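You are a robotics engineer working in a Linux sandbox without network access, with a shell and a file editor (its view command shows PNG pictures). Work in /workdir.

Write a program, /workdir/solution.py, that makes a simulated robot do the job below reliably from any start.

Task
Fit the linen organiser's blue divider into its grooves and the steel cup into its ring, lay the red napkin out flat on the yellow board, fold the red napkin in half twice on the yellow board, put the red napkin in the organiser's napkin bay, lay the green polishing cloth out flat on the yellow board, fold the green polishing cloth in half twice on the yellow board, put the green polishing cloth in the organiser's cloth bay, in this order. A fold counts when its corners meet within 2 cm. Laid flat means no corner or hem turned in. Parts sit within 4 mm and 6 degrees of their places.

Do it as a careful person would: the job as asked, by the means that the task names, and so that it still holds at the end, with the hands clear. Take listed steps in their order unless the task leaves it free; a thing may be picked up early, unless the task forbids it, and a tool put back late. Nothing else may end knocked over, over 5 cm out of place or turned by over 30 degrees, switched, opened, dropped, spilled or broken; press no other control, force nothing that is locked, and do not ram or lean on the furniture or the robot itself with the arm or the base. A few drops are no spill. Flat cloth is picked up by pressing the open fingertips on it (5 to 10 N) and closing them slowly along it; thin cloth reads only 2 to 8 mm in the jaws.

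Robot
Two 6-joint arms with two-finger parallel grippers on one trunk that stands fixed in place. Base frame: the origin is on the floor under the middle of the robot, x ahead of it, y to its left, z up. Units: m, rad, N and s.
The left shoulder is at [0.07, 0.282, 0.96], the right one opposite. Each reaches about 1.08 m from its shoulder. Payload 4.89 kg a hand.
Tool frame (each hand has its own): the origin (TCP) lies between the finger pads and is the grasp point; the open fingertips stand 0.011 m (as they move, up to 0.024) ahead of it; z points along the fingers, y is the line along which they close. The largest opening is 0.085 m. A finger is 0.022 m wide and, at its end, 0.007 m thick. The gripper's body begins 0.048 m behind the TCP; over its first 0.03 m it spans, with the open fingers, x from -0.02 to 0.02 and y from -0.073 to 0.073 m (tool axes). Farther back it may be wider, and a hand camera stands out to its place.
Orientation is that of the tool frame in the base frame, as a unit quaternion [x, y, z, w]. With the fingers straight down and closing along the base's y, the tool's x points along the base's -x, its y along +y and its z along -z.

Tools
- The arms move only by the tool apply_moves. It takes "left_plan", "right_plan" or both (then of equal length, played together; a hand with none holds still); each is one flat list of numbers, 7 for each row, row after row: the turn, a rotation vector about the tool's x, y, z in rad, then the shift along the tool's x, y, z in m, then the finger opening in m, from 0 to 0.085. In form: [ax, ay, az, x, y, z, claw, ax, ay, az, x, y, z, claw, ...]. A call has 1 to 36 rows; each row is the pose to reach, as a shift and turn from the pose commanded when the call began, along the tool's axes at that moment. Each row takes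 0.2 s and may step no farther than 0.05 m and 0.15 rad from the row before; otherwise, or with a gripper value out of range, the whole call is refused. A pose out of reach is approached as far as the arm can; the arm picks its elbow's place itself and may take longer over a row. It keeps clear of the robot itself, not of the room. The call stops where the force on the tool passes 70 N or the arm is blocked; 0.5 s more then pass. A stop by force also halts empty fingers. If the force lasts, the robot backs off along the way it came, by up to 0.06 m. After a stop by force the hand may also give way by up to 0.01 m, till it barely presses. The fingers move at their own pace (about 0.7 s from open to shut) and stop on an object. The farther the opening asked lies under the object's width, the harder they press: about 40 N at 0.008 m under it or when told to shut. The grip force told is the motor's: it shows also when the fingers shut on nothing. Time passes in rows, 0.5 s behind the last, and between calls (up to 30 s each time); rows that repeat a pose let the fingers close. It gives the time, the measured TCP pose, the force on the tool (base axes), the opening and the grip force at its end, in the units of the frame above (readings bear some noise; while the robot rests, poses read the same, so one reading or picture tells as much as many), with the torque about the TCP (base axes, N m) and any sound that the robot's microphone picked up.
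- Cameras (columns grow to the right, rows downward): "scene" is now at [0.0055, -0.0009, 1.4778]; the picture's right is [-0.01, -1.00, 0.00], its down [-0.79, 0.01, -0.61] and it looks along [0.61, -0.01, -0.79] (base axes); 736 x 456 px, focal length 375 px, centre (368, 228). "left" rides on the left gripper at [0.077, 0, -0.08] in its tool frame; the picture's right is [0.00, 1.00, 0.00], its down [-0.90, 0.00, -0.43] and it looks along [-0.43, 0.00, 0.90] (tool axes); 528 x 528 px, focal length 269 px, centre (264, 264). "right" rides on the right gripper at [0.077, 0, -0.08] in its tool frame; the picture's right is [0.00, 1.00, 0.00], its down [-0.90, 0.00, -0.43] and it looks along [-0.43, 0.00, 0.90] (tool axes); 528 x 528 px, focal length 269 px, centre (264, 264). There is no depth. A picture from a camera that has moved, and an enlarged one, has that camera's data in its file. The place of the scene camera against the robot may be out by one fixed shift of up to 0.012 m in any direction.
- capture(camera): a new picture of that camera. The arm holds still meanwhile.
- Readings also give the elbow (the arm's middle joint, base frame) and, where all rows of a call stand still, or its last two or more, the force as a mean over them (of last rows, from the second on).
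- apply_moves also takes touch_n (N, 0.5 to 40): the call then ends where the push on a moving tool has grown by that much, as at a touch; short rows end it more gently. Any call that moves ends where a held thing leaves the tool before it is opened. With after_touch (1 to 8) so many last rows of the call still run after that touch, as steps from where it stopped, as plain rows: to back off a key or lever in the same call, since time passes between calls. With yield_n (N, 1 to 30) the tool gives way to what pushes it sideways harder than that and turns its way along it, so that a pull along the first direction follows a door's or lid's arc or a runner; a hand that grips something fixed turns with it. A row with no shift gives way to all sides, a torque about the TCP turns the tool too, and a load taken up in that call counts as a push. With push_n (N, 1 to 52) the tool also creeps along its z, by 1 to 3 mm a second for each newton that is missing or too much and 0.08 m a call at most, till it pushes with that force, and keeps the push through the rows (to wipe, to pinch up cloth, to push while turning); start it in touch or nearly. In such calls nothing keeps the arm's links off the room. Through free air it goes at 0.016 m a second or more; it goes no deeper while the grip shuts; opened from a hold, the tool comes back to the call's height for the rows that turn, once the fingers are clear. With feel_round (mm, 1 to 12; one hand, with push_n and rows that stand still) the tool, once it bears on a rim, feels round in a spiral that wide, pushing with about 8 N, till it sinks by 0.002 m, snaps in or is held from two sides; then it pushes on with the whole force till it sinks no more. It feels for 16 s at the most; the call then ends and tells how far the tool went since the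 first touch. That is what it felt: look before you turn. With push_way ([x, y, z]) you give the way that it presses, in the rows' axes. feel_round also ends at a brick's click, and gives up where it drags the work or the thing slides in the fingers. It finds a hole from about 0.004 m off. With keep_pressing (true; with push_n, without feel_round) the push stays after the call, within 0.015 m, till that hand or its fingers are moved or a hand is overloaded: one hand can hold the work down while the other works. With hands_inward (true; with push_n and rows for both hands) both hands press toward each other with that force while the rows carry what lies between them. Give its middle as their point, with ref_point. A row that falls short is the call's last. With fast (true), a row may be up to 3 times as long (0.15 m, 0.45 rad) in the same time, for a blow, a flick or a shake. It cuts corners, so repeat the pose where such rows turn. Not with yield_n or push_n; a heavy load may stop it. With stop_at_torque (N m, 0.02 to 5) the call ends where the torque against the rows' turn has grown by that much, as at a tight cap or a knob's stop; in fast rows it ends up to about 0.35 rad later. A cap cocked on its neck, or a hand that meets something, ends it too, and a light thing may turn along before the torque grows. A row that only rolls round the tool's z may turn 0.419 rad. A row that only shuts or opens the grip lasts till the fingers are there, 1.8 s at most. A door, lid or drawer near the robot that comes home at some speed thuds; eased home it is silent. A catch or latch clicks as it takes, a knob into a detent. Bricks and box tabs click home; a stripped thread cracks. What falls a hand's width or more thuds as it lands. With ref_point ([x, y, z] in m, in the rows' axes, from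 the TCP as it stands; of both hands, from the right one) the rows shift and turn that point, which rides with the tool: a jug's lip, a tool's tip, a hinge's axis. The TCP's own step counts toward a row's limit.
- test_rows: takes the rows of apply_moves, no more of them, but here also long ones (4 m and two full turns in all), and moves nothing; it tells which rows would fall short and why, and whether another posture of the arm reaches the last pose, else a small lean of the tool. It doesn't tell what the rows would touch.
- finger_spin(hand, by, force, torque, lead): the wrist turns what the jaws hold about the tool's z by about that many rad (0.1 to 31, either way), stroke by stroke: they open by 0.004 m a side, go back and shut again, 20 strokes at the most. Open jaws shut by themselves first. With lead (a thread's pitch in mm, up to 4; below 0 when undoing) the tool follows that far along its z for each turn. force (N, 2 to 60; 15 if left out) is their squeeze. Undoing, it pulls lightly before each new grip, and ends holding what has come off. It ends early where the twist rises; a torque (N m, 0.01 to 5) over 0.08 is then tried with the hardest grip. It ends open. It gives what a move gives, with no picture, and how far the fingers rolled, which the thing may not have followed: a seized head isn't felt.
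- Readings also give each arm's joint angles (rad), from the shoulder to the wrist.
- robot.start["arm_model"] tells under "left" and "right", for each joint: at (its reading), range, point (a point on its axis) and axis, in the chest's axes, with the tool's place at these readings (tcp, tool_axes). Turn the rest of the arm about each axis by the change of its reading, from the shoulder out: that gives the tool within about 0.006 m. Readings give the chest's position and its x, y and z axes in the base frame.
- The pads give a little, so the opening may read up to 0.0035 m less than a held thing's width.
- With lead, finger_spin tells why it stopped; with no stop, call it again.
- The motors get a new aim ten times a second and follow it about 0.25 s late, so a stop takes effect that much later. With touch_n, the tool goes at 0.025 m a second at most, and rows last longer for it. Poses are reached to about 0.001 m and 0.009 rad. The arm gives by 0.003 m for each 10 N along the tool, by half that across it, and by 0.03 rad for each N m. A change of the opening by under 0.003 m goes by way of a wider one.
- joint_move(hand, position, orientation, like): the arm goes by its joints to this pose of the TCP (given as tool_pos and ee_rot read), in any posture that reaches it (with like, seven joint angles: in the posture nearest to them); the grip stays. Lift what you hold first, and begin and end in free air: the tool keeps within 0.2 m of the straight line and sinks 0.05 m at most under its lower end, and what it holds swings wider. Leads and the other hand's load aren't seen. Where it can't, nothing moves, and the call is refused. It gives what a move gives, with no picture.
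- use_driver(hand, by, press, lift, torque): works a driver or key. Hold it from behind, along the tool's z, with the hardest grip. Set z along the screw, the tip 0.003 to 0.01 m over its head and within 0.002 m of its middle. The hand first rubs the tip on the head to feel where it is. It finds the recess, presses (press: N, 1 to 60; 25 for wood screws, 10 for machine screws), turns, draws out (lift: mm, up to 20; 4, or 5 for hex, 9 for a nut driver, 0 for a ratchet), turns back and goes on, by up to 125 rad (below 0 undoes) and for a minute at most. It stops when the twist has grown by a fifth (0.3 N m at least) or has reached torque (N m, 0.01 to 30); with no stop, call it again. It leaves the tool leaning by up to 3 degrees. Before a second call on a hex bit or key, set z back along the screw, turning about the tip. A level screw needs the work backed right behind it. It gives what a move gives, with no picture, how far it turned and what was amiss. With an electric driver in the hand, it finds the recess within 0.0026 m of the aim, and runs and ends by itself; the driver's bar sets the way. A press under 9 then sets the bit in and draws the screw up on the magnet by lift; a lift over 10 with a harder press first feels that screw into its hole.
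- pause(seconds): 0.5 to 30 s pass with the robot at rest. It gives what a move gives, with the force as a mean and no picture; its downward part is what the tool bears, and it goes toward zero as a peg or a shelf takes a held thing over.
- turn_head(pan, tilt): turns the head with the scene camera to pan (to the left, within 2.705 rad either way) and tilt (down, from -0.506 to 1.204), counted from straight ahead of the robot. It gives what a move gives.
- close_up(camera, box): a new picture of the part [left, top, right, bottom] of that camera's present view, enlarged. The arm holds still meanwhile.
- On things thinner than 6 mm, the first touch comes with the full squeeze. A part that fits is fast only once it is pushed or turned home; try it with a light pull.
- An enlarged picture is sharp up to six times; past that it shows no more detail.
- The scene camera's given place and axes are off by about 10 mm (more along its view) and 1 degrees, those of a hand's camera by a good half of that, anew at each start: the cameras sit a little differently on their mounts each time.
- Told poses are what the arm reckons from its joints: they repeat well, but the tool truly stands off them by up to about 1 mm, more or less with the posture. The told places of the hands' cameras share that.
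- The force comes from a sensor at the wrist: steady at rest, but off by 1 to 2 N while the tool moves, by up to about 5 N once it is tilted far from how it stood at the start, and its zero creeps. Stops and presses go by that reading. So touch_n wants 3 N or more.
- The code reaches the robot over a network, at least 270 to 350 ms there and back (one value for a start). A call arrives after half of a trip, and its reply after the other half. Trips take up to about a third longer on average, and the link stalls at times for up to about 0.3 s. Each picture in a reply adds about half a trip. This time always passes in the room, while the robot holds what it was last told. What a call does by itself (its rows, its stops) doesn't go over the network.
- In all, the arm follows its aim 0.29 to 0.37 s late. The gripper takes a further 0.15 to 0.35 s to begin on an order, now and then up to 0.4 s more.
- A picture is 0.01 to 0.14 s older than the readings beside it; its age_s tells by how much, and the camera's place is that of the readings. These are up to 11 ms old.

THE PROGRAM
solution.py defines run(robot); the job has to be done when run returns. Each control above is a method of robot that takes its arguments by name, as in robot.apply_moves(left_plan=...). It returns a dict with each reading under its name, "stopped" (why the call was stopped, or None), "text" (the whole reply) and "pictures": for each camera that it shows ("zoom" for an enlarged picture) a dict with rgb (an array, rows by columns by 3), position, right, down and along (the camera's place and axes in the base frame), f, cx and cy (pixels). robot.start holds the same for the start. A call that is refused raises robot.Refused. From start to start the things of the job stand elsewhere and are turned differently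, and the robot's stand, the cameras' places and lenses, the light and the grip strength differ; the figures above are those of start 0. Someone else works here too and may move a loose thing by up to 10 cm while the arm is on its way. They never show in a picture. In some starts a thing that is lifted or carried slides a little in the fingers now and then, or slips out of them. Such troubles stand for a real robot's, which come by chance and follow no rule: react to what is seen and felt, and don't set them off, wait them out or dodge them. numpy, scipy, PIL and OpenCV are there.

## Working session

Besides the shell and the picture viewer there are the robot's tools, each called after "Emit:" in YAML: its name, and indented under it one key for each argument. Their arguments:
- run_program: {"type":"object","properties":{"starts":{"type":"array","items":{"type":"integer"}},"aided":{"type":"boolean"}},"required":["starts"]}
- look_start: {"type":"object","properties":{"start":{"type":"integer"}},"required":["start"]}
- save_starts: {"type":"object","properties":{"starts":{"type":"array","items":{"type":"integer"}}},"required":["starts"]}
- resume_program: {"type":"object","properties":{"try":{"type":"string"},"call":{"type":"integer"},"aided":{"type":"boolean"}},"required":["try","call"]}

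Start 0 reads:
clock: 0.0
left_tool_pos: [0.6878, 0.3286, 1.0154]
left_ee_rot: [0.0, 1.0, 0.0, -0.001]
left_ft_force: [0.0, 0.0, 0.0]
left_torque: [0.0, 0.0, 0.0]
left_finger_gap: 0.0852
left_finger_force: 0.0
left_joint angles: [-0.068, 0.34, 0.0, 1.496, 1.834, 1.571, -0.07]
left_elbow: [0.2022, 0.423, 1.3611]
right_tool_pos: [0.6218, -0.2767, 0.9963]
right_ee_rot: [0.0, 1.0, 0.0, 0.0]
right_ft_force: [0.0, 0.0, 0.0]
right_torque: [0.0, 0.0, 0.0]
right_finger_gap: 0.0852
right_finger_force: 0.1
right_joint angles: [0.016, 0.229, 0.0, 1.696, 1.923, 1.571, 0.016]
right_elbow: [0.156, -0.4109, 1.3739]
chest position: [0.0, -0.0002, 0.9599]
chest axes: [[1.0, 0.0, 0.0], [0.0, 1.0, 0.0], [0.0, 0.0, 1.0]]
head pan, tilt: [-0.01, 0.911]
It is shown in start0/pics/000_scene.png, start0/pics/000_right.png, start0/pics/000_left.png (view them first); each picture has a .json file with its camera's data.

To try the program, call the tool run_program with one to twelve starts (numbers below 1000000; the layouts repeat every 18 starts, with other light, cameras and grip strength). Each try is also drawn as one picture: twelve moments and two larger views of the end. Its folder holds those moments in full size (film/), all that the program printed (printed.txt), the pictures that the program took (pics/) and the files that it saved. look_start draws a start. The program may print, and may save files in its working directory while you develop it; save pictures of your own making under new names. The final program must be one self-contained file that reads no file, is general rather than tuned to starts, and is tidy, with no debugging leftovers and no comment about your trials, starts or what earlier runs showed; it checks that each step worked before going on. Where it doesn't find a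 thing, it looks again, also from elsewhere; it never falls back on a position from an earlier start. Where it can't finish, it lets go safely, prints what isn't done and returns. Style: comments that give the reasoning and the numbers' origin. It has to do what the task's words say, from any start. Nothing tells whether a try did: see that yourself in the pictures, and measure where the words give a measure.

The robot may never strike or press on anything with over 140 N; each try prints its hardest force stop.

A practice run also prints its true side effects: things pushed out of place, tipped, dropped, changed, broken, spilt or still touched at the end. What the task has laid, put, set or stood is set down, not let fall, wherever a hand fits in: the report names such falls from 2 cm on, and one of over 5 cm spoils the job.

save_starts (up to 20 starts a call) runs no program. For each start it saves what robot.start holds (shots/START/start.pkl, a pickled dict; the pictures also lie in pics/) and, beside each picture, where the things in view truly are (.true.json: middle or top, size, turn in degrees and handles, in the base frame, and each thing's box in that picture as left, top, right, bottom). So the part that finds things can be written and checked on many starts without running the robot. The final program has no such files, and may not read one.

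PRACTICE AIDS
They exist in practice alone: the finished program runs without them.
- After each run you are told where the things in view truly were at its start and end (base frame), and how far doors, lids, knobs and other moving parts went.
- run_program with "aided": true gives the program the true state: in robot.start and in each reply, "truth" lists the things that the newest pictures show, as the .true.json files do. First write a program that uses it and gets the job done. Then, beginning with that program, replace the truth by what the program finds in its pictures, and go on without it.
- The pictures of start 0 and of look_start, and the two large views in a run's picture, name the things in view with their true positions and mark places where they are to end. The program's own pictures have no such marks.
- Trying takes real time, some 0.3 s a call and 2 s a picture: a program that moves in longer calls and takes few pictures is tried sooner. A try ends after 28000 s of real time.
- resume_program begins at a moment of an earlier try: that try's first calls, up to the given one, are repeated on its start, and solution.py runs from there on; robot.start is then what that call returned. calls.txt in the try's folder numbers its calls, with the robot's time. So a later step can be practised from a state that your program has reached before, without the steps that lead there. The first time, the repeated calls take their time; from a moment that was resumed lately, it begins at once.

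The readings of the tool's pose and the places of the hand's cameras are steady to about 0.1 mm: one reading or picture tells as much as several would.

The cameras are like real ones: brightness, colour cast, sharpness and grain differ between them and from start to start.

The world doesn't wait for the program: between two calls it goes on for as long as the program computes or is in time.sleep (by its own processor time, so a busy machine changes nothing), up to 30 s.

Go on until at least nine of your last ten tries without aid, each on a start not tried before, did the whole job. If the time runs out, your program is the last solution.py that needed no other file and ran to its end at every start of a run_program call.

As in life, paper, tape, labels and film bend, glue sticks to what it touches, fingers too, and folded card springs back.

```bash
cd /workdir && ls -laR . | head -50 && nproc && free -g && python3 -c "import numpy, scipy, cv2, PIL; print(numpy.__version__, scipy.__version__, cv2.__version__, PIL.__version__)"; python3 --version; pip list 2>/dev/null
```

```text
.:
total 16
drwxr-xr-x  4 agent agent 4096 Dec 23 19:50 .
drwxr-xr-x 22 root  root  4096 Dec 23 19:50 ..
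drwxr-xr-x  2 agent agent 4096 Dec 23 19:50 pics
drwxr-xr-x  3 agent agent 4096 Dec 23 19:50 start0

./pics:
total 8
drwxr-xr-x 2 agent agent 4096 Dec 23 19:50 .
drwxr-xr-x 4 agent agent 4096 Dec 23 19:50 ..

./start0:
total 12
drwxr-xr-x 3 agent agent 4096 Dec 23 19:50 .
drwxr-xr-x 4 agent agent 4096 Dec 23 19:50 ..
drwxr-xr-x 2 agent agent 4096 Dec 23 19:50 pics

./start0/pics:
total 1256
drwxr-xr-x 2 agent agent   4096 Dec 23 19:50 .
drwxr-xr-x 3 agent agent   4096 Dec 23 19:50 ..
-rw-r--r-- 1 agent agent    195 Jan  1  1970 000_left.json
-rw-r--r-- 1 agent agent 414821 Jan  1  1970 000_left.png
-rw-r--r-- 1 agent agent    195 Jan  1  1970 000_right.json
-rw-r--r-- 1 agent agent 374552 Jan  1  1970 000_right.png
-rw-r--r-- 1 agent agent    199 Jan  1  1970 000_scene.json
-rw-r--r-- 1 agent agent 469012 Jan  1  1970 000_scene.png
2
               total        used        free      shared  buff/cache   available
Mem:               3           0           3           0           0           3
Swap:              0           0           0
2.3.5 1.16.1 4.12.0 12.3.0
Python 3.13.15
```

View /workdir/start0/pics/000_scene.png

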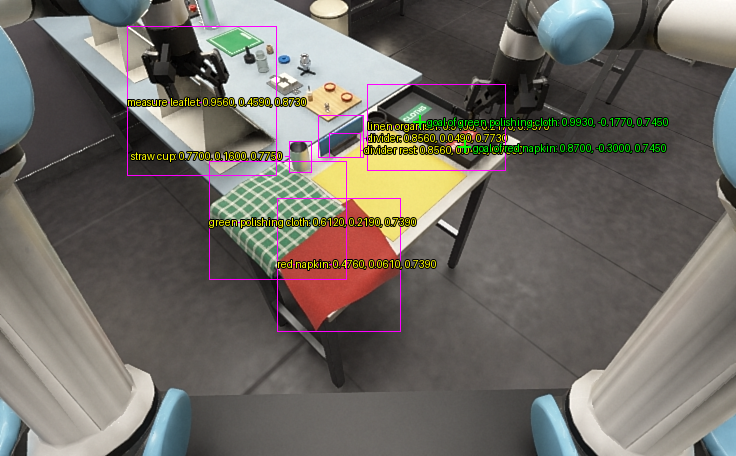

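View /workdir/start0/pics/000_right.png

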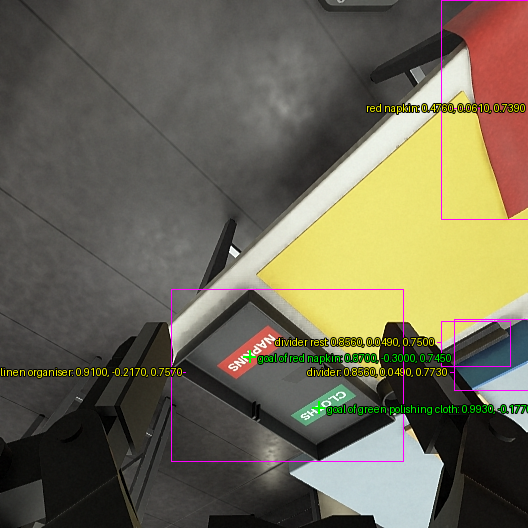

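View /workdir/start0/pics/000_left.png

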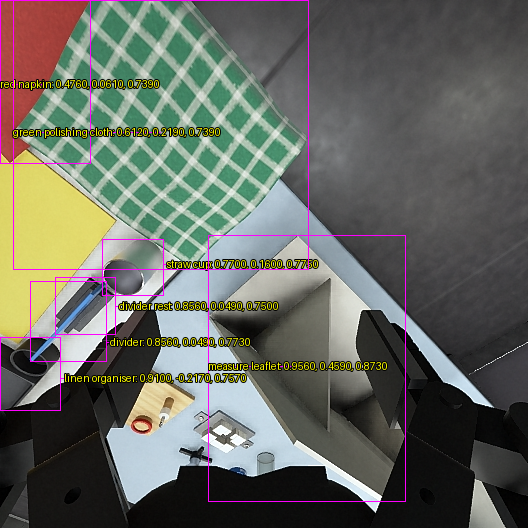

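Emit:
save_starts:
  starts: [0,1,2,3,4,5,6,7,8,9,10,11,12,13,14,15,16,17]

```text
shots/0: start.pkl, pics/000_scene.true.json, pics/000_right.true.json, pics/000_left.true.json
shots/1: start.pkl, pics/000_scene.true.json, pics/000_right.true.json, pics/000_left.true.json
shots/2: start.pkl, pics/000_scene.true.json, pics/000_right.true.json, pics/000_left.true.json
shots/3: start.pkl, pics/000_scene.true.json, pics/000_right.true.json, pics/000_left.true.json
shots/4: start.pkl, pics/000_scene.true.json, pics/000_right.true.json, pics/000_left.true.json
shots/5: start.pkl, pics/000_scene.true.json, pics/000_right.true.json, pics/000_left.true.json
shots/6: start.pkl, pics/000_scene.true.json, pics/000_right.true.json, pics/000_left.true.json
shots/7: start.pkl, pics/000_scene.true.json, pics/000_right.true.json, pics/000_left.true.json
shots/8: start.pkl, pics/000_scene.true.json, pics/000_right.true.json, pics/000_left.true.json
shots/9: start.pkl, pics/000_scene.true.json, pics/000_right.true.json, pics/000_left.true.json
shots/10: start.pkl, pics/000_scene.true.json, pics/000_right.true.json, pics/000_left.true.json
shots/11: start.pkl, pics/000_scene.true.json, pics/000_right.true.json, pics/000_left.true.json
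shots/12: start.pkl, pics/000_scene.true.json, pics/000_right.true.json, pics/000_left.true.json
shots/13: start.pkl, pics/000_scene.true.json, pics/000_right.true.json, pics/000_left.true.json
shots/14: start.pkl, pics/000_scene.true.json, pics/000_right.true.json, pics/000_left.true.json
shots/15: start.pkl, pics/000_scene.true.json, pics/000_right.true.json, pics/000_left.true.json
shots/16: start.pkl, pics/000_scene.true.json, pics/000_right.true.json, pics/000_left.true.json
shots/17: start.pkl, pics/000_scene.true.json, pics/000_right.true.json, pics/000_left.true.json
```

```bash
cd /workdir && cat start0/pics/*.json; ls -R shots | head -30
```

```text
{"position": [0.6114, 0.3284, 1.0954], "right": [0.001, 1.0, -0.0007], "down": [0.9029, -0.0007, 0.4298], "along": [0.4298, -0.001, -0.9029], "f": 269.4, "cx": 264.0, "cy": 264.0, "age_s": 0.022}{"position": [0.5445, -0.2765, 1.0764], "right": [0.0003, 1.0, -0.0], "down": [0.9022, -0.0002, 0.4312], "along": [0.4312, -0.0001, -0.9022], "f": 269.4, "cx": 264.0, "cy": 264.0, "age_s": 0.026}{"position": [0.0055, -0.0009, 1.4778], "right": [-0.0107, -0.9999, 0.0], "down": [-0.7902, 0.0085, -0.6128], "along": [0.6128, -0.0066, -0.7902], "f": 374.7, "cx": 368.0, "cy": 228.0, "age_s": 0.02}shots:
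0
1
10
11
12
13
14
15
16
17
2
3
4
5
6
7
8
9

shots/0:
pics
start.pkl

shots/0/pics:
000_left.json
000_left.png
000_left.true.json
000_right.json
000_right.png
```

```bash
cd /workdir && cat shots/0/pics/000_scene.true.json; echo; python3 -c "
import pickle
d=pickle.load(open('shots/0/start.pkl','rb'))
for k,v in d.items():
    if k=='pictures':
        for c,p in v.items(): print(c,{a:(b.shape if a=='rgb' else b) for a,b in p.items()})
    else: print(k,':',v)
"
python3 -c "
import cv2, numpy as np
ims=[cv2.imread(f'shots/{i}/pics/000_scene.png') for i in range(18)]
for k in range(3):
    g=np.vstack([np.hstack(ims[k*6+2*r:k*6+2*r+2]) for r in range(3)])
    cv2.imwrite(f'/tmp/g{k}.png',g)
"
```

```text
{"time_s": 0.0, "things": [{"name": "divider", "centre": [0.856, 0.049, 0.773], "size": [0.165, 0.005, 0.055], "yaw": -47.0, "tilt": 0, "foot_top_z": [0.746, 0.801], "box": [318, 115, 363, 157]}, {"name": "straw cup", "centre": [0.77, 0.16, 0.775], "size": [0.05, 0.05, 0.07], "yaw": 129.0, "tilt": 0, "foot_top_z": [0.74, 0.81], "box": [289, 141, 311, 172]}, {"name": "red napkin", "centre": [0.476, 0.061, 0.739], "corners": [[0.448, -0.091, 0.698], [0.644, 0.02, 0.747], [0.512, 0.231, 0.741], [0.304, 0.094, 0.717]], "top_z": 0.747, "own_corners": [[0.304, 0.094, 0.717], [0.448, -0.091, 0.698], [0.644, 0.02, 0.747], [0.512, 0.231, 0.741]], "lies_open": 1.0, "box": [277, 198, 400, 331]}, {"name": "yellow board", "top": [0.721, -0.081, 0.744], "size": [0.304, 0.294], "yaw": -45.0}, {"name": "organiser's napkin bay", "top": [0.87, -0.3, 0.745], "size": [0.166, 0.166], "yaw": -45.0}, {"name": "green polishing cloth", "centre": [0.612, 0.219, 0.739], "corners": [[0.43, 0.203, 0.715], [0.611, 0.035, 0.745], [0.792, 0.225, 0.741], [0.616, 0.388, 0.709]], "top_z": 0.745, "own_corners":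 [[0.43, 0.203, 0.715], [0.611, 0.035, 0.745], [0.792, 0.225, 0.741], [0.616, 0.388, 0.709]], "lies_open": 1.0, "box": [209, 161, 346, 279]}, {"name": "organiser's cloth bay", "top": [0.993, -0.177, 0.745], "size": [0.166, 0.166], "yaw": -45.0}, {"name": "measure leaflet", "centre": [0.956, 0.459, 0.873], "size": [0.42, 0.193, 0.265], "yaw": 45.0, "tilt": 0, "foot_top_z": [0.74, 1.005], "box": [127, 26, 276, 175]}, {"name": "linen organiser", "centre": [0.91, -0.217, 0.757], "size": [0.235, 0.35, 0.035], "yaw": -45.0, "tilt": 0, "foot_top_z": [0.74, 0.775], "box": [367, 84, 505, 170]}, {"name": "divider rest", "centre": [0.856, 0.049, 0.75], "size": [0.1, 0.044, 0.02], "yaw": -47.0, "tilt": 0, "foot_top_z": [0.74, 0.76], "box": [329, 133, 360, 157]}]}
stopped : None
text : clock: 0.0
left_tool_pos: [0.6878, 0.3286, 1.0154]
left_ee_rot: [0.0, 1.0, 0.0, -0.001]
left_ft_force: [0.0, 0.0, 0.0]
left_torque: [0.0, 0.0, 0.0]
left_finger_gap: 0.0852
left_finger_force: 0.0
left_joint angles: [-0.068, 0.34, 0.0, 1.496, 1.834, 1.571, -0.07]
left_elbow: [0.2022, 0.423, 1.3611]
right_tool_pos: [0.6218, -0.2767, 0.9963]
right_ee_rot: [0.0, 1.0, 0.0, 0.0]
right_ft_force: [0.0, 0.0, 0.0]
right_torque: [0.0, 0.0, 0.0]
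right_finger_gap: 0.0852
right_finger_force: 0.1
right_joint angles: [0.016, 0.229, 0.0, 1.696, 1.923, 1.571, 0.016]
right_elbow: [0.156, -0.4109, 1.3739]
chest position: [0.0, -0.0002, 0.9599]
chest axes: [[1.0, 0.0, 0.0], [0.0, 1.0, 0.0], [0.0, 0.0, 1.0]]
head pan, tilt: [-0.01, 0.911]
clock : 0.0
left_tool_pos : [0.6878, 0.3286, 1.0154]
left_ee_rot : [0.0, 1.0, 0.0, -0.001]
left_ft_force : [0.0, 0.0, 0.0]
left_torque : [0.0, 0.0, 0.0]
left_finger_gap : 0.0852
left_finger_force : 0.0
left_joint angles : [-0.068, 0.34, 0.0, 1.496, 1.834, 1.571, -0.07]
left_elbow : [0.2022, 0.423, 1.3611]
right_tool_pos : [0.6218, -0.2767, 0.9963]
right_ee_rot : [0.0, 1.0, 0.0, 0.0]
right_ft_force : [0.0, 0.0, 0.0]
right_torque : [0.0, 0.0, 0.0]
right_finger_gap : 0.0852
right_finger_force : 0.1
right_joint angles : [0.016, 0.229, 0.0, 1.696, 1.923, 1.571, 0.016]
right_elbow : [0.156, -0.4109, 1.3739]
chest position : [0.0, -0.0002, 0.9599]
chest axes : [[1.0, 0.0, 0.0], [0.0, 1.0, 0.0], [0.0, 0.0, 1.0]]
head pan, tilt : [-0.01, 0.911]
scene {'position': array([ 5.5000e-03, -9.0000e-04,  1.4778e+00]), 'right': array([-0.0107, -0.9999,  0.    ]), 'down': array([-0.7902,  0.0085, -0.6128]), 'along': array([ 0.6128, -0.0066, -0.7902]), 'f': 374.7, 'cx': 368.0, 'cy': 228.0, 'age_s': 0.02, 'rgb': (456, 736, 3)}
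right {'position': array([ 0.5445, -0.2765,  1.0764]), 'right': array([ 3.e-04,  1.e+00, -0.e+00]), 'down': array([ 9.022e-01, -2.000e-04,  4.312e-01]), 'along': array([ 4.312e-01, -1.000e-04, -9.022e-01]), 'f': 269.4, 'cx': 264.0, 'cy': 264.0, 'age_s': 0.026, 'rgb': (528, 528, 3)}
left {'position': array([0.6114, 0.3284, 1.0954]), 'right': array([ 1.e-03,  1.e+00, -7.e-04]), 'down': array([ 9.029e-01, -7.000e-04,  4.298e-01]), 'along': array([ 0.4298, -0.001 , -0.9029]), 'f': 269.4, 'cx': 264.0, 'cy': 264.0, 'age_s': 0.022, 'rgb': (528, 528, 3)}
arm_model : {'left': {'at': [-0.06877, 0.34121, 0.0, 1.49505, 1.83469, 1.57027, -0.06946], 'range': [[-2.96706, 2.96706], [-1.65806, 1.95477], [0.0, 0.0], [0.03491, 2.86234], [-1.15192, 4.76475], [-2.96706, 2.96706], [-3.05433, 3.05433]], 'point': [[0.06, 0.42, 0.0], [0.0695, 0.2823, 0.0], [0.0695, 0.2823, 0.0], [0.2024, 0.4228, 0.4005], [0.5797, 0.4488, 0.2976], [0.5885, 0.3221, 0.2976], [0.6881, 0.3289, 0.1975]], 'axis': [[0.0, 0.0, -1.0], [-0.0688, 0.9976, 0.0], [0.0, 0.0, 0.0], [-0.0688, 0.9976, 0.0], [0.0688, -0.9976, 0.0], [0.9976, 0.0688, -0.0017], [0.0017, 0.0007, 1.0]], 'slides': [False, False, False, False, False, False, False], 'tcp': [0.6878, 0.3288, 0.0554], 'tool_axes': [[-1.0, 0.0006, 0.0017], [0.0006, 1.0, -0.0007], [-0.0017, -0.0007, -1.0]]}, 'right': {'at': [0.01641, 0.22829, 0.0, 1.69559, 1.92388, 1.57097, 0.01623], 'range': [[-2.96706, 2.96706], [-1.65806, 1.95477], [0.0, 0.0], [0.03491, 2.86234], [-1.15192, 4.76475], [-2.96706, 2.96706], [-3.05433, 3.05433]], 'point': [[0.06, -0.42, 0.0], [0.0577, -0.282, 0.0], [0.0577, -0.282, 0.0], [0.1561, -0.4114, 0.414], [0.5238, -0.4054, 0.2784], [0.5217, -0.2784, 0.2784], [0.6217, -0.2768, 0.1783]], 'axis': [[0.0, 0.0, 1.0], [-0.0164, 0.9999, 0.0], [0.0, 0.0, 0.0], [-0.0164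, 0.9999, 0.0], [0.0164, -0.9999, 0.0], [-0.9999, -0.0164, 0.0001], [-0.0001, -0.0002, -1.0]], 'slides': [False, False, False, False, False, False, False], 'tcp': [0.6217, -0.2768, 0.0363], 'tool_axes': [[-1.0, -0.0002, 0.0001], [-0.0002, 1.0, -0.0002], [-0.0001, -0.0002, -1.0]]}}
```

View /tmp/g0.png

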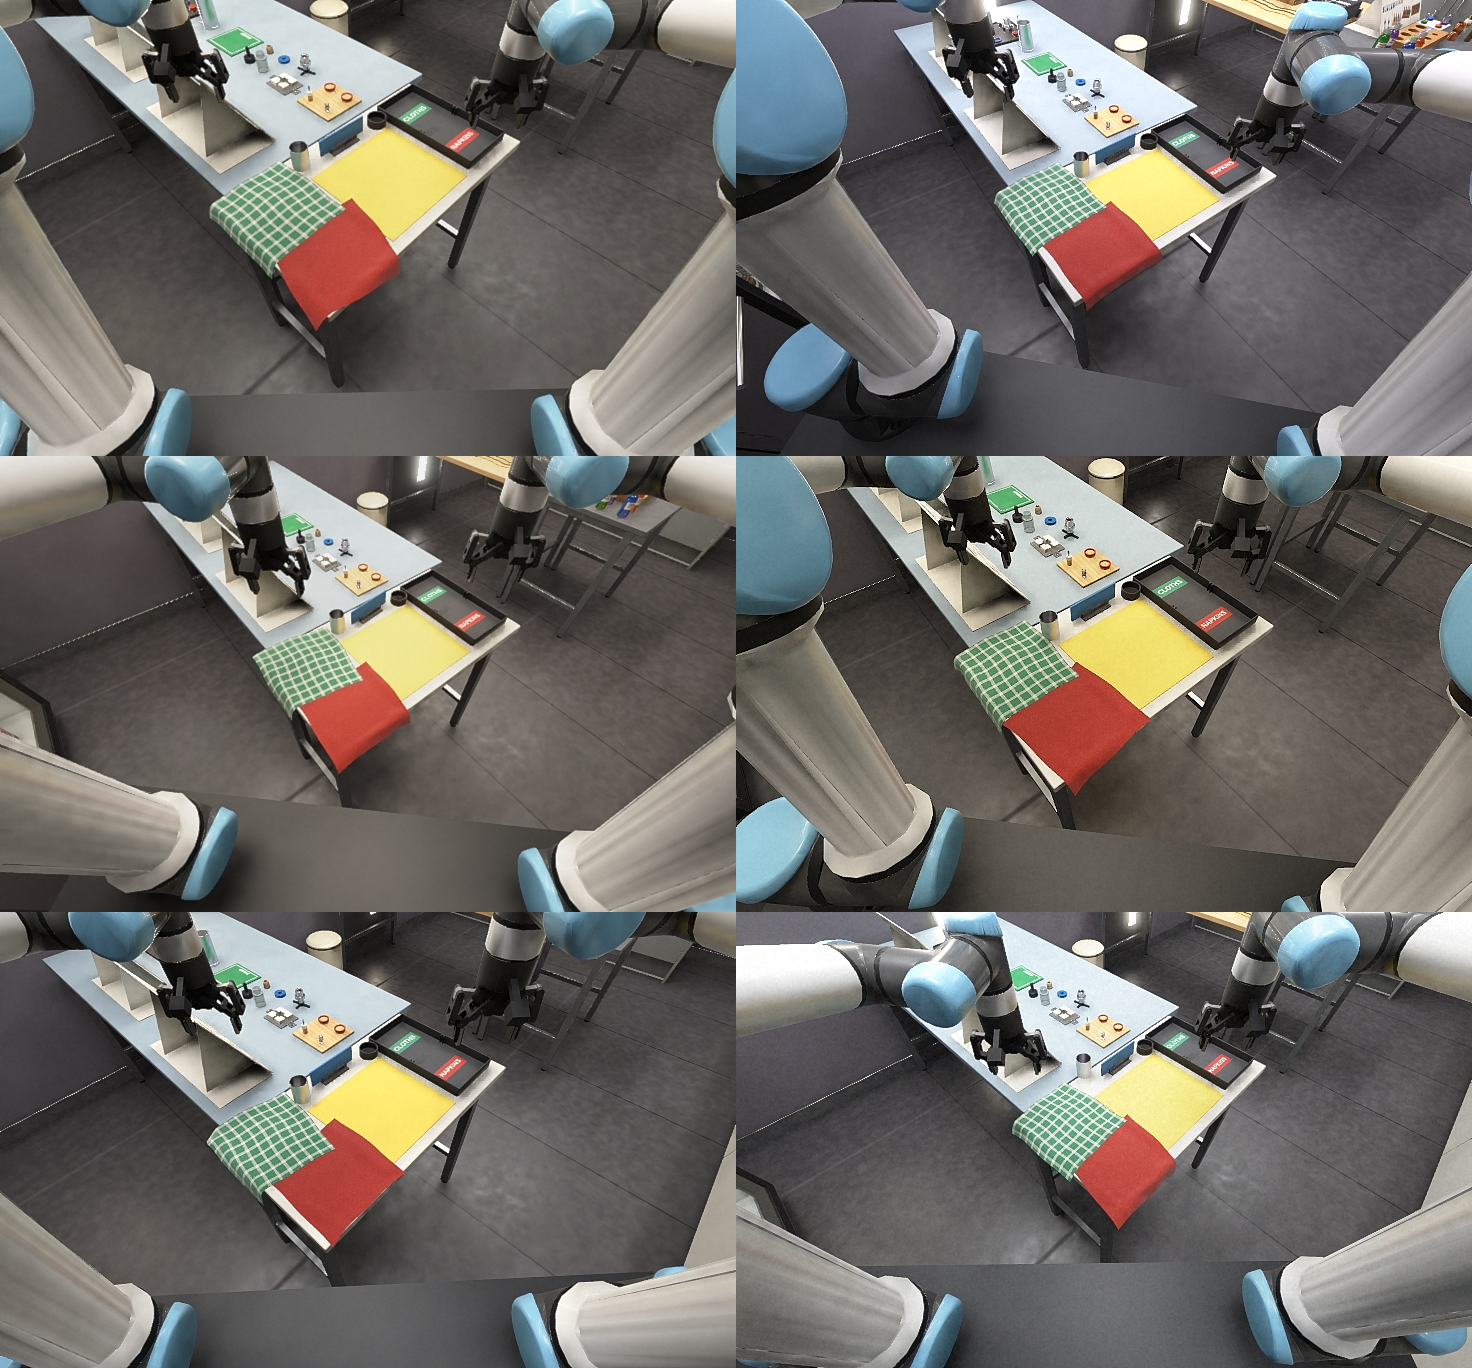

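View /tmp/g1.png

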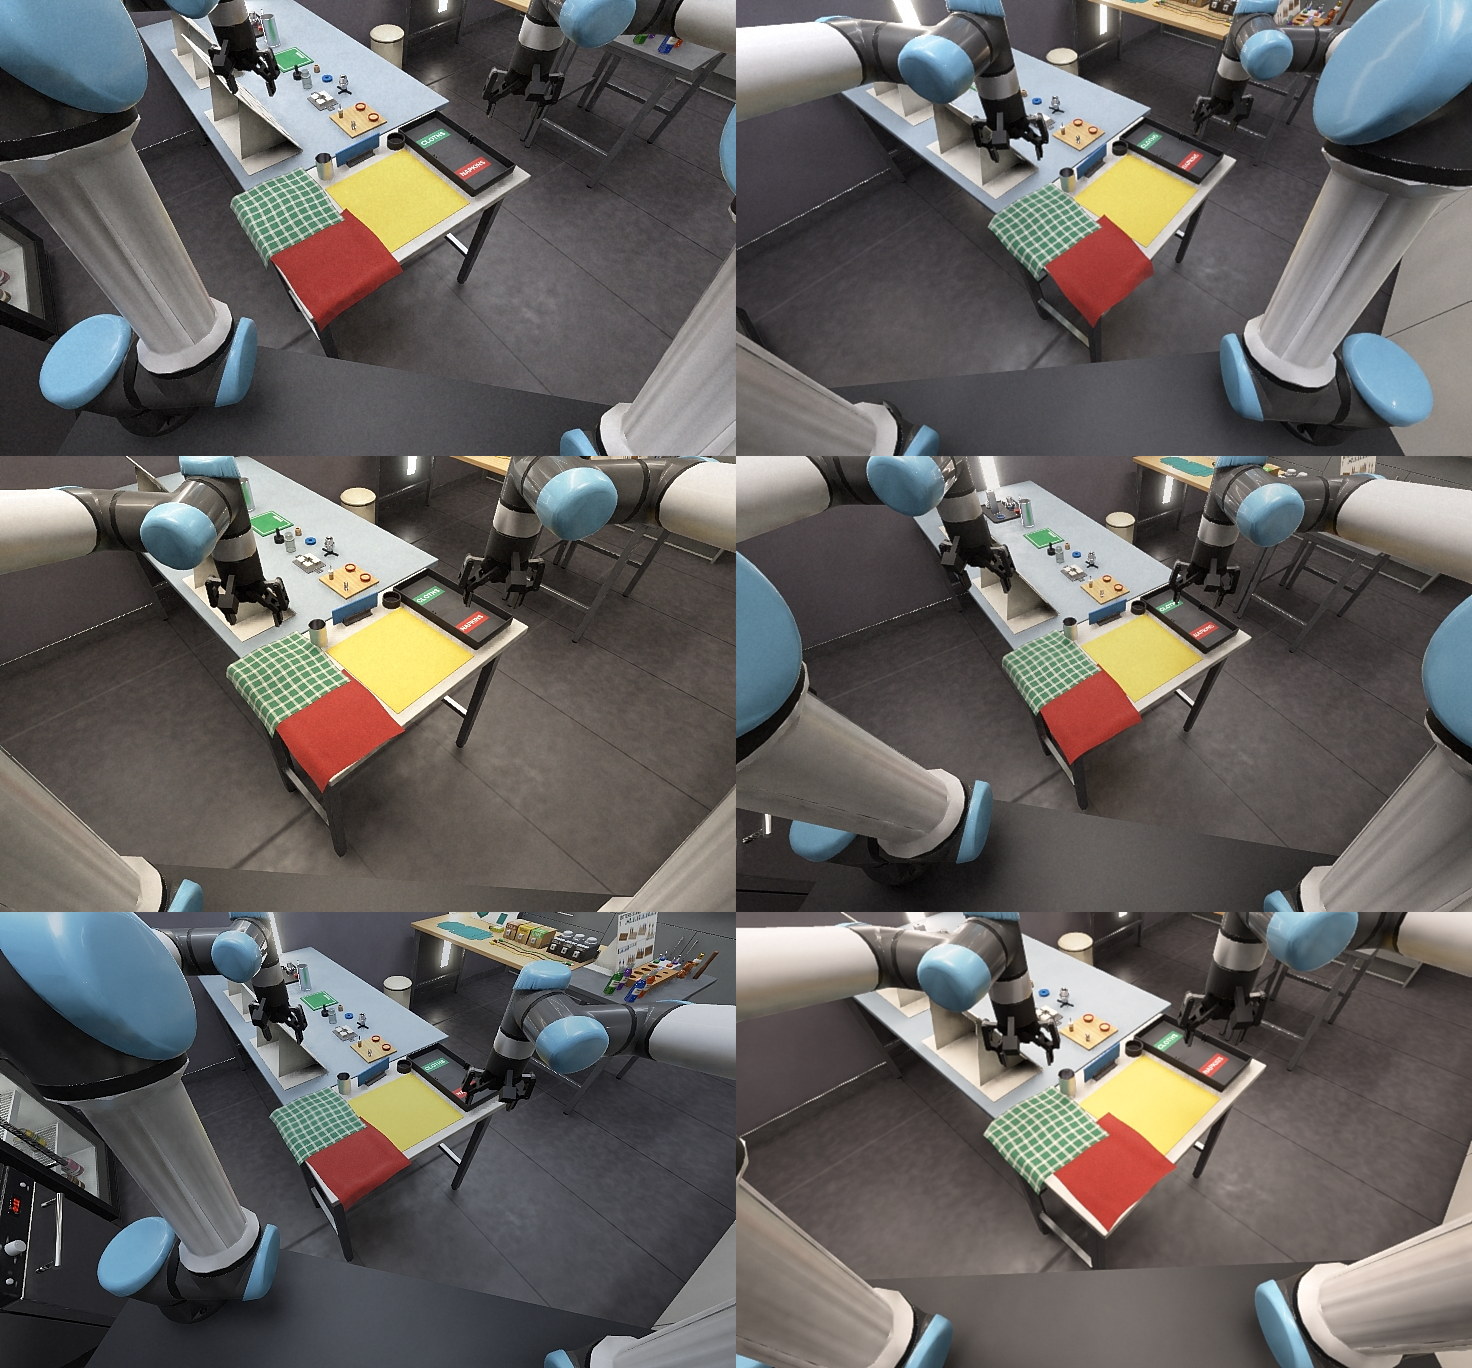

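View /tmp/g2.png

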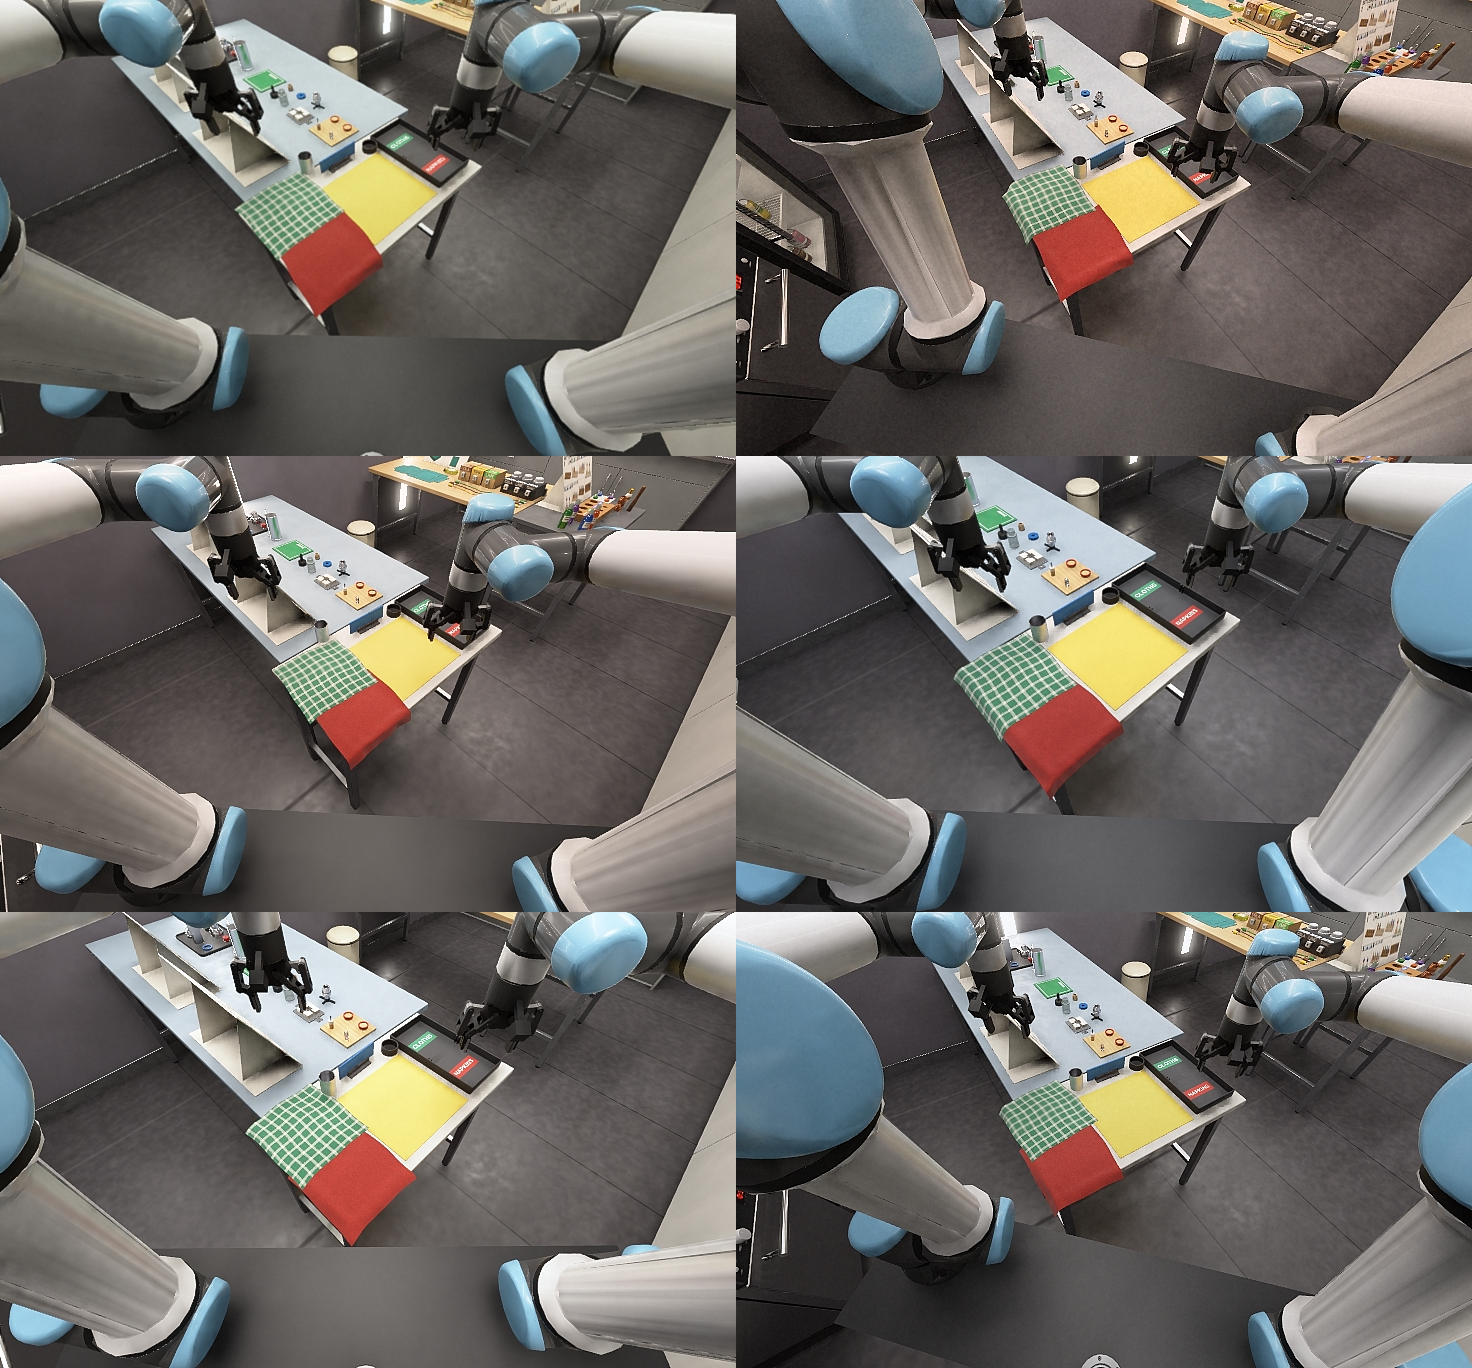

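```bash
cd /workdir && python3 -c "
import json,pickle,numpy as np
for i in range(18):
    T={}
    for c in ['scene','left','right']:
        for t in json.load(open(f'shots/{i}/pics/000_{c}.true.json'))['things']: T[t['name']]=t
    d=pickle.load(open(f'shots/{i}/start.pkl','rb'))
    b=T['yellow board']; a=np.radians(b['yaw']); R=np.array([[np.cos(a),np.sin(a)],[-np.sin(a),np.cos(a)]])
    def L(p): return np.round(R@(np.array(p[:2])-b['top'][:2]),3).tolist()+[p[2]]
    print(i,'board',b['top'],b['size'],b['yaw'],'chest',d['chest position'], len(T))
    for n in ['divider','divider rest','straw cup','linen organiser','measure leaflet']:
        t=T.get(n)
        if t: print('   ',n,L(t['centre']),t['size'],t['yaw']-b['yaw'],end=';')
    print()
    if i<3:
      for n in ['organiser\'s napkin bay','organiser\'s cloth bay']:
        t=T[n]; print('   ',n,L(t['top']),t['size'],t['yaw']-b['yaw'])
    for n in ['red napkin','green polishing cloth']:
        t=T[n]; print('   ',n[:5],[L(p) for p in t['own_corners']],t['lies_open'])
"
```

```text
0 board [0.721, -0.081, 0.744] [0.304, 0.294] -45.0 chest [0.0, -0.0002, 0.9599] 10
    divider [0.004, 0.187, 0.773] [0.165, 0.005, 0.055] -2.0;    divider rest [0.004, 0.187, 0.75] [0.1, 0.044, 0.02] -2.0;    straw cup [-0.136, 0.205, 0.775] [0.05, 0.05, 0.07] 174.0;    linen organiser [0.23, 0.037, 0.757] [0.235, 0.35, 0.035] 0.0;    measure leaflet [-0.216, 0.548, 0.873] [0.42, 0.193, 0.265] 90.0;
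    organiser's napkin bay [0.26, -0.049, 0.745] [0.166, 0.166] 0.0
    organiser's cloth bay [0.26, 0.124, 0.745] [0.166, 0.166] 0.0
    red n [[-0.419, -0.171, 0.717], [-0.186, -0.2, 0.698], [-0.126, 0.017, 0.747], [-0.368, 0.073, 0.741]] 1.0
    green [[-0.407, -0.005, 0.715], [-0.16, 0.004, 0.745], [-0.166, 0.267, 0.741], [-0.406, 0.257, 0.709]] 1.0
1 board [0.721, -0.01, 0.744] [0.304, 0.294] -45.0 chest [-0.0, 0.0, 0.9599] 8
    divider [0.011, 0.197, 0.773] [0.165, 0.005, 0.055] 2.0;    straw cup [-0.125, 0.193, 0.775] [0.05, 0.05, 0.07] 185.0;    linen organiser [0.231, 0.037, 0.757] [0.235, 0.35, 0.035] 0.0;
    organiser's napkin bay [0.26, -0.049, 0.745] [0.166, 0.166] 0.0
    organiser's cloth bay [0.26, 0.124, 0.745] [0.166, 0.166] 0.0
    red n [[-0.366, -0.199, 0.701], [-0.117, -0.193, 0.709], [-0.124, 0.037, 0.745], [-0.373, 0.027, 0.741]] 0.96
    green [[-0.405, 0.001, 0.734], [-0.147, 0.021, 0.747], [-0.163, 0.284, 0.741], [-0.408, 0.262, 0.711]] 1.0
2 board [0.686, -0.045, 0.744] [0.304, 0.294] -45.0 chest [-0.0, -0.0001, 0.96] 8
    divider [0.013, 0.193, 0.773] [0.165, 0.005, 0.055] 5.0;    straw cup [-0.115, 0.199, 0.775] [0.05, 0.05, 0.07] 187.0;    linen organiser [0.231, 0.037, 0.757] [0.235, 0.35, 0.035] 0.0;
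    organiser's napkin bay [0.26, -0.05, 0.745] [0.166, 0.166] 0.0
    organiser's cloth bay [0.26, 0.124, 0.745] [0.166, 0.166] 0.0
    red n [[-0.404, -0.2, 0.727], [-0.156, -0.199, 0.702], [-0.134, 0.027, 0.748], [-0.382, 0.047, 0.741]] 1.0
    green [[-0.412, 0.02, 0.698], [-0.182, -0.021, 0.741], [-0.138, 0.237, 0.741], [-0.394, 0.276, 0.732]] 1.0
3 board [0.651, -0.01, 0.744] [0.304, 0.294] -45.0 chest [0.0001, -0.0001, 0.9598] 12
    divider [0.009, 0.196, 0.773] [0.165, 0.005, 0.055] 1.0;    divider rest [0.009, 0.196, 0.75] [0.1, 0.044, 0.02] 1.0;    straw cup [-0.145, 0.192, 0.775] [0.05, 0.05, 0.07] 192.0;    linen organiser [0.231, 0.037, 0.757] [0.235, 0.35, 0.035] 0.0;    measure leaflet [-0.216, 0.547, 0.873] [0.42, 0.193, 0.265] 90.0;
    red n [[-0.357, -0.209, 0.709], [-0.111, -0.183, 0.74], [-0.15, 0.066, 0.746], [-0.395, 0.025, 0.74]] 1.0
    green [[-0.407, 0.02, 0.707], [-0.17, 0.025, 0.742], [-0.171, 0.287, 0.741], [-0.407, 0.281, 0.703]] 0.98
4 board [0.651, -0.081, 0.744] [0.304, 0.294] -45.0 chest [-0.0001, -0.0002, 0.96] 9
    divider [0.001, 0.201, 0.773] [0.165, 0.005, 0.055] -1.0;    divider rest [0.001, 0.201, 0.75] [0.1, 0.044, 0.02] -1.0;    straw cup [-0.129, 0.194, 0.775] [0.05, 0.05, 0.07] 191.0;    measure leaflet [-0.216, 0.547, 0.873] [0.42, 0.193, 0.265] 90.0;
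    red n [[-0.373, -0.185, 0.741], [-0.123, -0.184, 0.74], [-0.121, 0.069, 0.745], [-0.37, 0.067, 0.741]] 1.0
    green [[-0.407, 0.033, 0.69], [-0.188, -0.006, 0.741], [-0.146, 0.254, 0.741], [-0.398, 0.285, 0.718]] 0.99
5 board [0.686, -0.187, 0.744] [0.304, 0.294] -45.0 chest [-0.0, -0.0001, 0.9601] 7
    divider [0.013, 0.195, 0.773] [0.165, 0.005, 0.055] 1.0;    straw cup [-0.098, 0.247, 0.775] [0.05, 0.05, 0.07] -16.0;
    red n [[-0.41, -0.198, 0.73], [-0.164, -0.194, 0.694], [-0.132, 0.021, 0.748], [-0.38, 0.049, 0.741]] 1.0
    green [[-0.406, -0.02, 0.733], [-0.149, 0.006, 0.747], [-0.171, 0.267, 0.741], [-0.411, 0.243, 0.708]] 1.0
6 board [0.651, 0.061, 0.744] [0.304, 0.294] -45.0 chest [0.0, -0.0002, 0.9601] 12
    divider [0.008, 0.202, 0.773] [0.165, 0.005, 0.055] 1.0;    divider rest [0.008, 0.202, 0.75] [0.1, 0.044, 0.02] 1.0;    straw cup [-0.117, 0.197, 0.775] [0.05, 0.05, 0.07] 172.0;    linen organiser [0.231, 0.037, 0.757] [0.235, 0.35, 0.035] 0.0;    measure leaflet [-0.216, 0.547, 0.873] [0.42, 0.193, 0.265] 90.0;
    red n [[-0.38, -0.203, 0.706], [-0.131, -0.197, 0.717], [-0.144, 0.043, 0.748], [-0.392, 0.028, 0.74]] 1.0
    green [[-0.409, 0.016, 0.711], [-0.168, 0.013, 0.743], [-0.161, 0.276, 0.741], [-0.407, 0.279, 0.715]] 0.99
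7 board [0.686, -0.187, 0.744] [0.304, 0.294] -45.0 chest [-0.0, -0.0001, 0.9599] 9
    divider [0.006, 0.197, 0.773] [0.165, 0.005, 0.055] 3.0;    divider rest [0.006, 0.197, 0.75] [0.1, 0.044, 0.02] 3.0;    straw cup [-0.12, 0.194, 0.775] [0.05, 0.05, 0.07] 182.0;    linen organiser [0.231, 0.037, 0.757] [0.235, 0.35, 0.035] 0.0;
    red n [[-0.419, -0.175, 0.711], [-0.187, -0.204, 0.705], [-0.136, 0.023, 0.749], [-0.381, 0.071, 0.741]] 1.0
    green [[-0.417, 0.031, 0.707], [-0.176, -0.001, 0.742], [-0.139, 0.26, 0.741], [-0.392, 0.285, 0.717]] 1.0
8 board [0.757, -0.045, 0.744] [0.304, 0.294] -45.0 chest [0.0002, -0.0001, 0.9599] 7
    divider [0.012, 0.206, 0.773] [0.165, 0.005, 0.055] -6.0;    straw cup [-0.144, 0.187, 0.775] [0.05, 0.05, 0.07] 181.0;
    red n [[-0.41, -0.178, 0.717], [-0.171, -0.192, 0.739], [-0.154, 0.059, 0.741], [-0.398, 0.073, 0.729]] 1.0
    green [[-0.416, 0.014, 0.716], [-0.168, 0.012, 0.742], [-0.161, 0.274, 0.741], [-0.404, 0.276, 0.71]] 1.0
9 board [0.721, -0.01, 0.744] [0.304, 0.294] -45.0 chest [-0.0, 0.0001, 0.96] 8
    divider [0.016, 0.211, 0.773] [0.165, 0.005, 0.055] -4.0;    straw cup [-0.151, 0.209, 0.775] [0.05, 0.05, 0.07] 179.0;    linen organiser [0.231, 0.037, 0.757] [0.235, 0.35, 0.035] 0.0;
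    red n [[-0.412, -0.194, 0.733], [-0.165, -0.201, 0.721], [-0.149, 0.043, 0.746], [-0.396, 0.057, 0.736]] 1.0
    green [[-0.412, -0.008, 0.73], [-0.156, 0.013, 0.745], [-0.174, 0.274, 0.741], [-0.409, 0.253, 0.703]] 0.99
10 board [0.721, 0.061, 0.744] [0.304, 0.294] -45.0 chest [0.0, -0.0002, 0.9599] 9
    divider [0.011, 0.204, 0.773] [0.165, 0.005, 0.055] 10.0;    divider rest [0.011, 0.204, 0.75] [0.1, 0.044, 0.02] 10.0;    straw cup [-0.12, 0.205, 0.775] [0.05, 0.05, 0.07] 176.0;    measure leaflet [-0.215, 0.547, 0.873] [0.42, 0.193, 0.265] 90.0;
    red n [[-0.361, -0.201, 0.699], [-0.115, -0.192, 0.732], [-0.146, 0.056, 0.747], [-0.392, 0.022, 0.74]] 1.0
    green [[-0.409, -0.008, 0.734], [-0.151, 0.001, 0.746], [-0.157, 0.264, 0.741], [-0.412, 0.255, 0.724]] 1.0
11 board [0.651, -0.151, 0.744] [0.304, 0.294] -45.0 chest [0.0001, -0.0002, 0.9599] 8
    divider [0.006, 0.195, 0.773] [0.165, 0.005, 0.055] 1.0;    divider rest [0.006, 0.195, 0.75] [0.1, 0.044, 0.02] 1.0;    straw cup [-0.131, 0.209, 0.775] [0.05, 0.05, 0.07] 179.0;
    red n [[-0.376, -0.178, 0.741], [-0.127, -0.191, 0.739], [-0.112, 0.061, 0.745], [-0.361, 0.073, 0.741]] 1.0
    green [[-0.414, 0.024, 0.711], [-0.17, 0.004, 0.742], [-0.146, 0.264, 0.741], [-0.4, 0.279, 0.718]] 1.0
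12 board [0.651, -0.01, 0.744] [0.304, 0.294] -45.0 chest [-0.0001, 0.0, 0.9599] 9
    divider [0.002, 0.202, 0.773] [0.165, 0.005, 0.055] 0.0;    divider rest [0.002, 0.202, 0.75] [0.1, 0.044, 0.02] 0.0;    straw cup [-0.102, 0.255, 0.775] [0.05, 0.05, 0.07] -58.0;    linen organiser [0.231, 0.037, 0.757] [0.235, 0.35, 0.035] 0.0;
    red n [[-0.416, -0.194, 0.735], [-0.169, -0.199, 0.699], [-0.134, 0.023, 0.748], [-0.38, 0.055, 0.741]] 1.0
    green [[-0.392, 0.015, 0.742], [-0.133, 0.013, 0.749], [-0.127, 0.275, 0.741], [-0.387, 0.276, 0.736]] 1.0
13 board [0.686, 0.025, 0.744] [0.304, 0.294] -45.0 chest [-0.0001, 0.0, 0.96] 12
    divider [-0.003, 0.201, 0.773] [0.165, 0.005, 0.055] 6.0;    divider rest [-0.003, 0.201, 0.75] [0.1, 0.044, 0.02] 6.0;    straw cup [-0.129, 0.194, 0.775] [0.05, 0.05, 0.07] 182.0;    linen organiser [0.23, 0.037, 0.757] [0.235, 0.35, 0.035] 0.0;    measure leaflet [-0.216, 0.547, 0.873] [0.42, 0.193, 0.265] 90.0;
    red n [[-0.416, -0.199, 0.734], [-0.168, -0.201, 0.71], [-0.148, 0.034, 0.746], [-0.395, 0.052, 0.738]] 1.0
    green [[-0.419, 0.026, 0.721], [-0.167, 0.018, 0.742], [-0.157, 0.281, 0.741], [-0.403, 0.274, 0.705]] 1.0
14 board [0.721, -0.081, 0.744] [0.304, 0.294] -45.0 chest [0.0002, -0.0001, 0.96] 7
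    divider [0.008, 0.197, 0.773] [0.165, 0.005, 0.055] -2.0;    straw cup [-0.161, 0.256, 0.775] [0.05, 0.05, 0.07] 28.0;
    red n [[-0.407, -0.194, 0.71], [-0.16, -0.195, 0.698], [-0.143, 0.025, 0.747], [-0.391, 0.04, 0.74]] 0.98
    green [[-0.412, -0.016, 0.738], [-0.153, -0.039, 0.746], [-0.127, 0.223, 0.741], [-0.385, 0.247, 0.741]] 1.0
15 board [0.651, -0.01, 0.744] [0.304, 0.294] -45.0 chest [0.0001, 0.0, 0.96] 9
    divider [0.002, 0.202, 0.773] [0.165, 0.005, 0.055] 0.0;    divider rest [0.002, 0.202, 0.75] [0.1, 0.044, 0.02] 0.0;    straw cup [-0.137, 0.198, 0.775] [0.05, 0.05, 0.07] 180.0;    linen organiser [0.231, 0.037, 0.757] [0.235, 0.35, 0.035] 0.0;
    red n [[-0.414, -0.204, 0.705], [-0.165, -0.197, 0.708], [-0.168, 0.034, 0.741], [-0.408, 0.028, 0.719]] 0.96
    green [[-0.418, -0.008, 0.715], [-0.17, -0.017, 0.742], [-0.158, 0.245, 0.741], [-0.41, 0.255, 0.722]] 1.0
16 board [0.615, -0.116, 0.744] [0.304, 0.294] -45.0 chest [-0.0, -0.0, 0.9599] 10
    divider [0.004, 0.203, 0.773] [0.165, 0.005, 0.055] 2.0;    divider rest [0.004, 0.203, 0.75] [0.1, 0.044, 0.02] 2.0;    straw cup [-0.132, 0.192, 0.775] [0.05, 0.05, 0.07] 176.0;    linen organiser [0.231, 0.037, 0.757] [0.235, 0.35, 0.035] 0.0;    measure leaflet [-0.216, 0.547, 0.873] [0.42, 0.193, 0.265] 90.0;
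    red n [[-0.413, -0.204, 0.733], [-0.164, -0.199, 0.731], [-0.164, 0.049, 0.741], [-0.411, 0.047, 0.73]] 1.0
    green [[-0.405, -0.012, 0.739], [-0.146, -0.001, 0.747], [-0.153, 0.262, 0.741], [-0.409, 0.251, 0.73]] 1.0
17 board [0.651, 0.061, 0.744] [0.304, 0.294] -45.0 chest [0.0001, 0.0, 0.9599] 8
    divider [0.01, 0.198, 0.773] [0.165, 0.005, 0.055] -2.0;    straw cup [-0.117, 0.202, 0.775] [0.05, 0.05, 0.07] 187.0;    linen organiser [0.231, 0.037, 0.757] [0.235, 0.35, 0.035] 0.0;
    red n [[-0.407, -0.203, 0.712], [-0.173, -0.2, 0.718], [-0.163, 0.042, 0.741], [-0.41, 0.048, 0.732]] 1.0
    green [[-0.392, -0.018, 0.742], [-0.134, 0.016, 0.747], [-0.165, 0.276, 0.741], [-0.412, 0.243, 0.717]] 1.0
```

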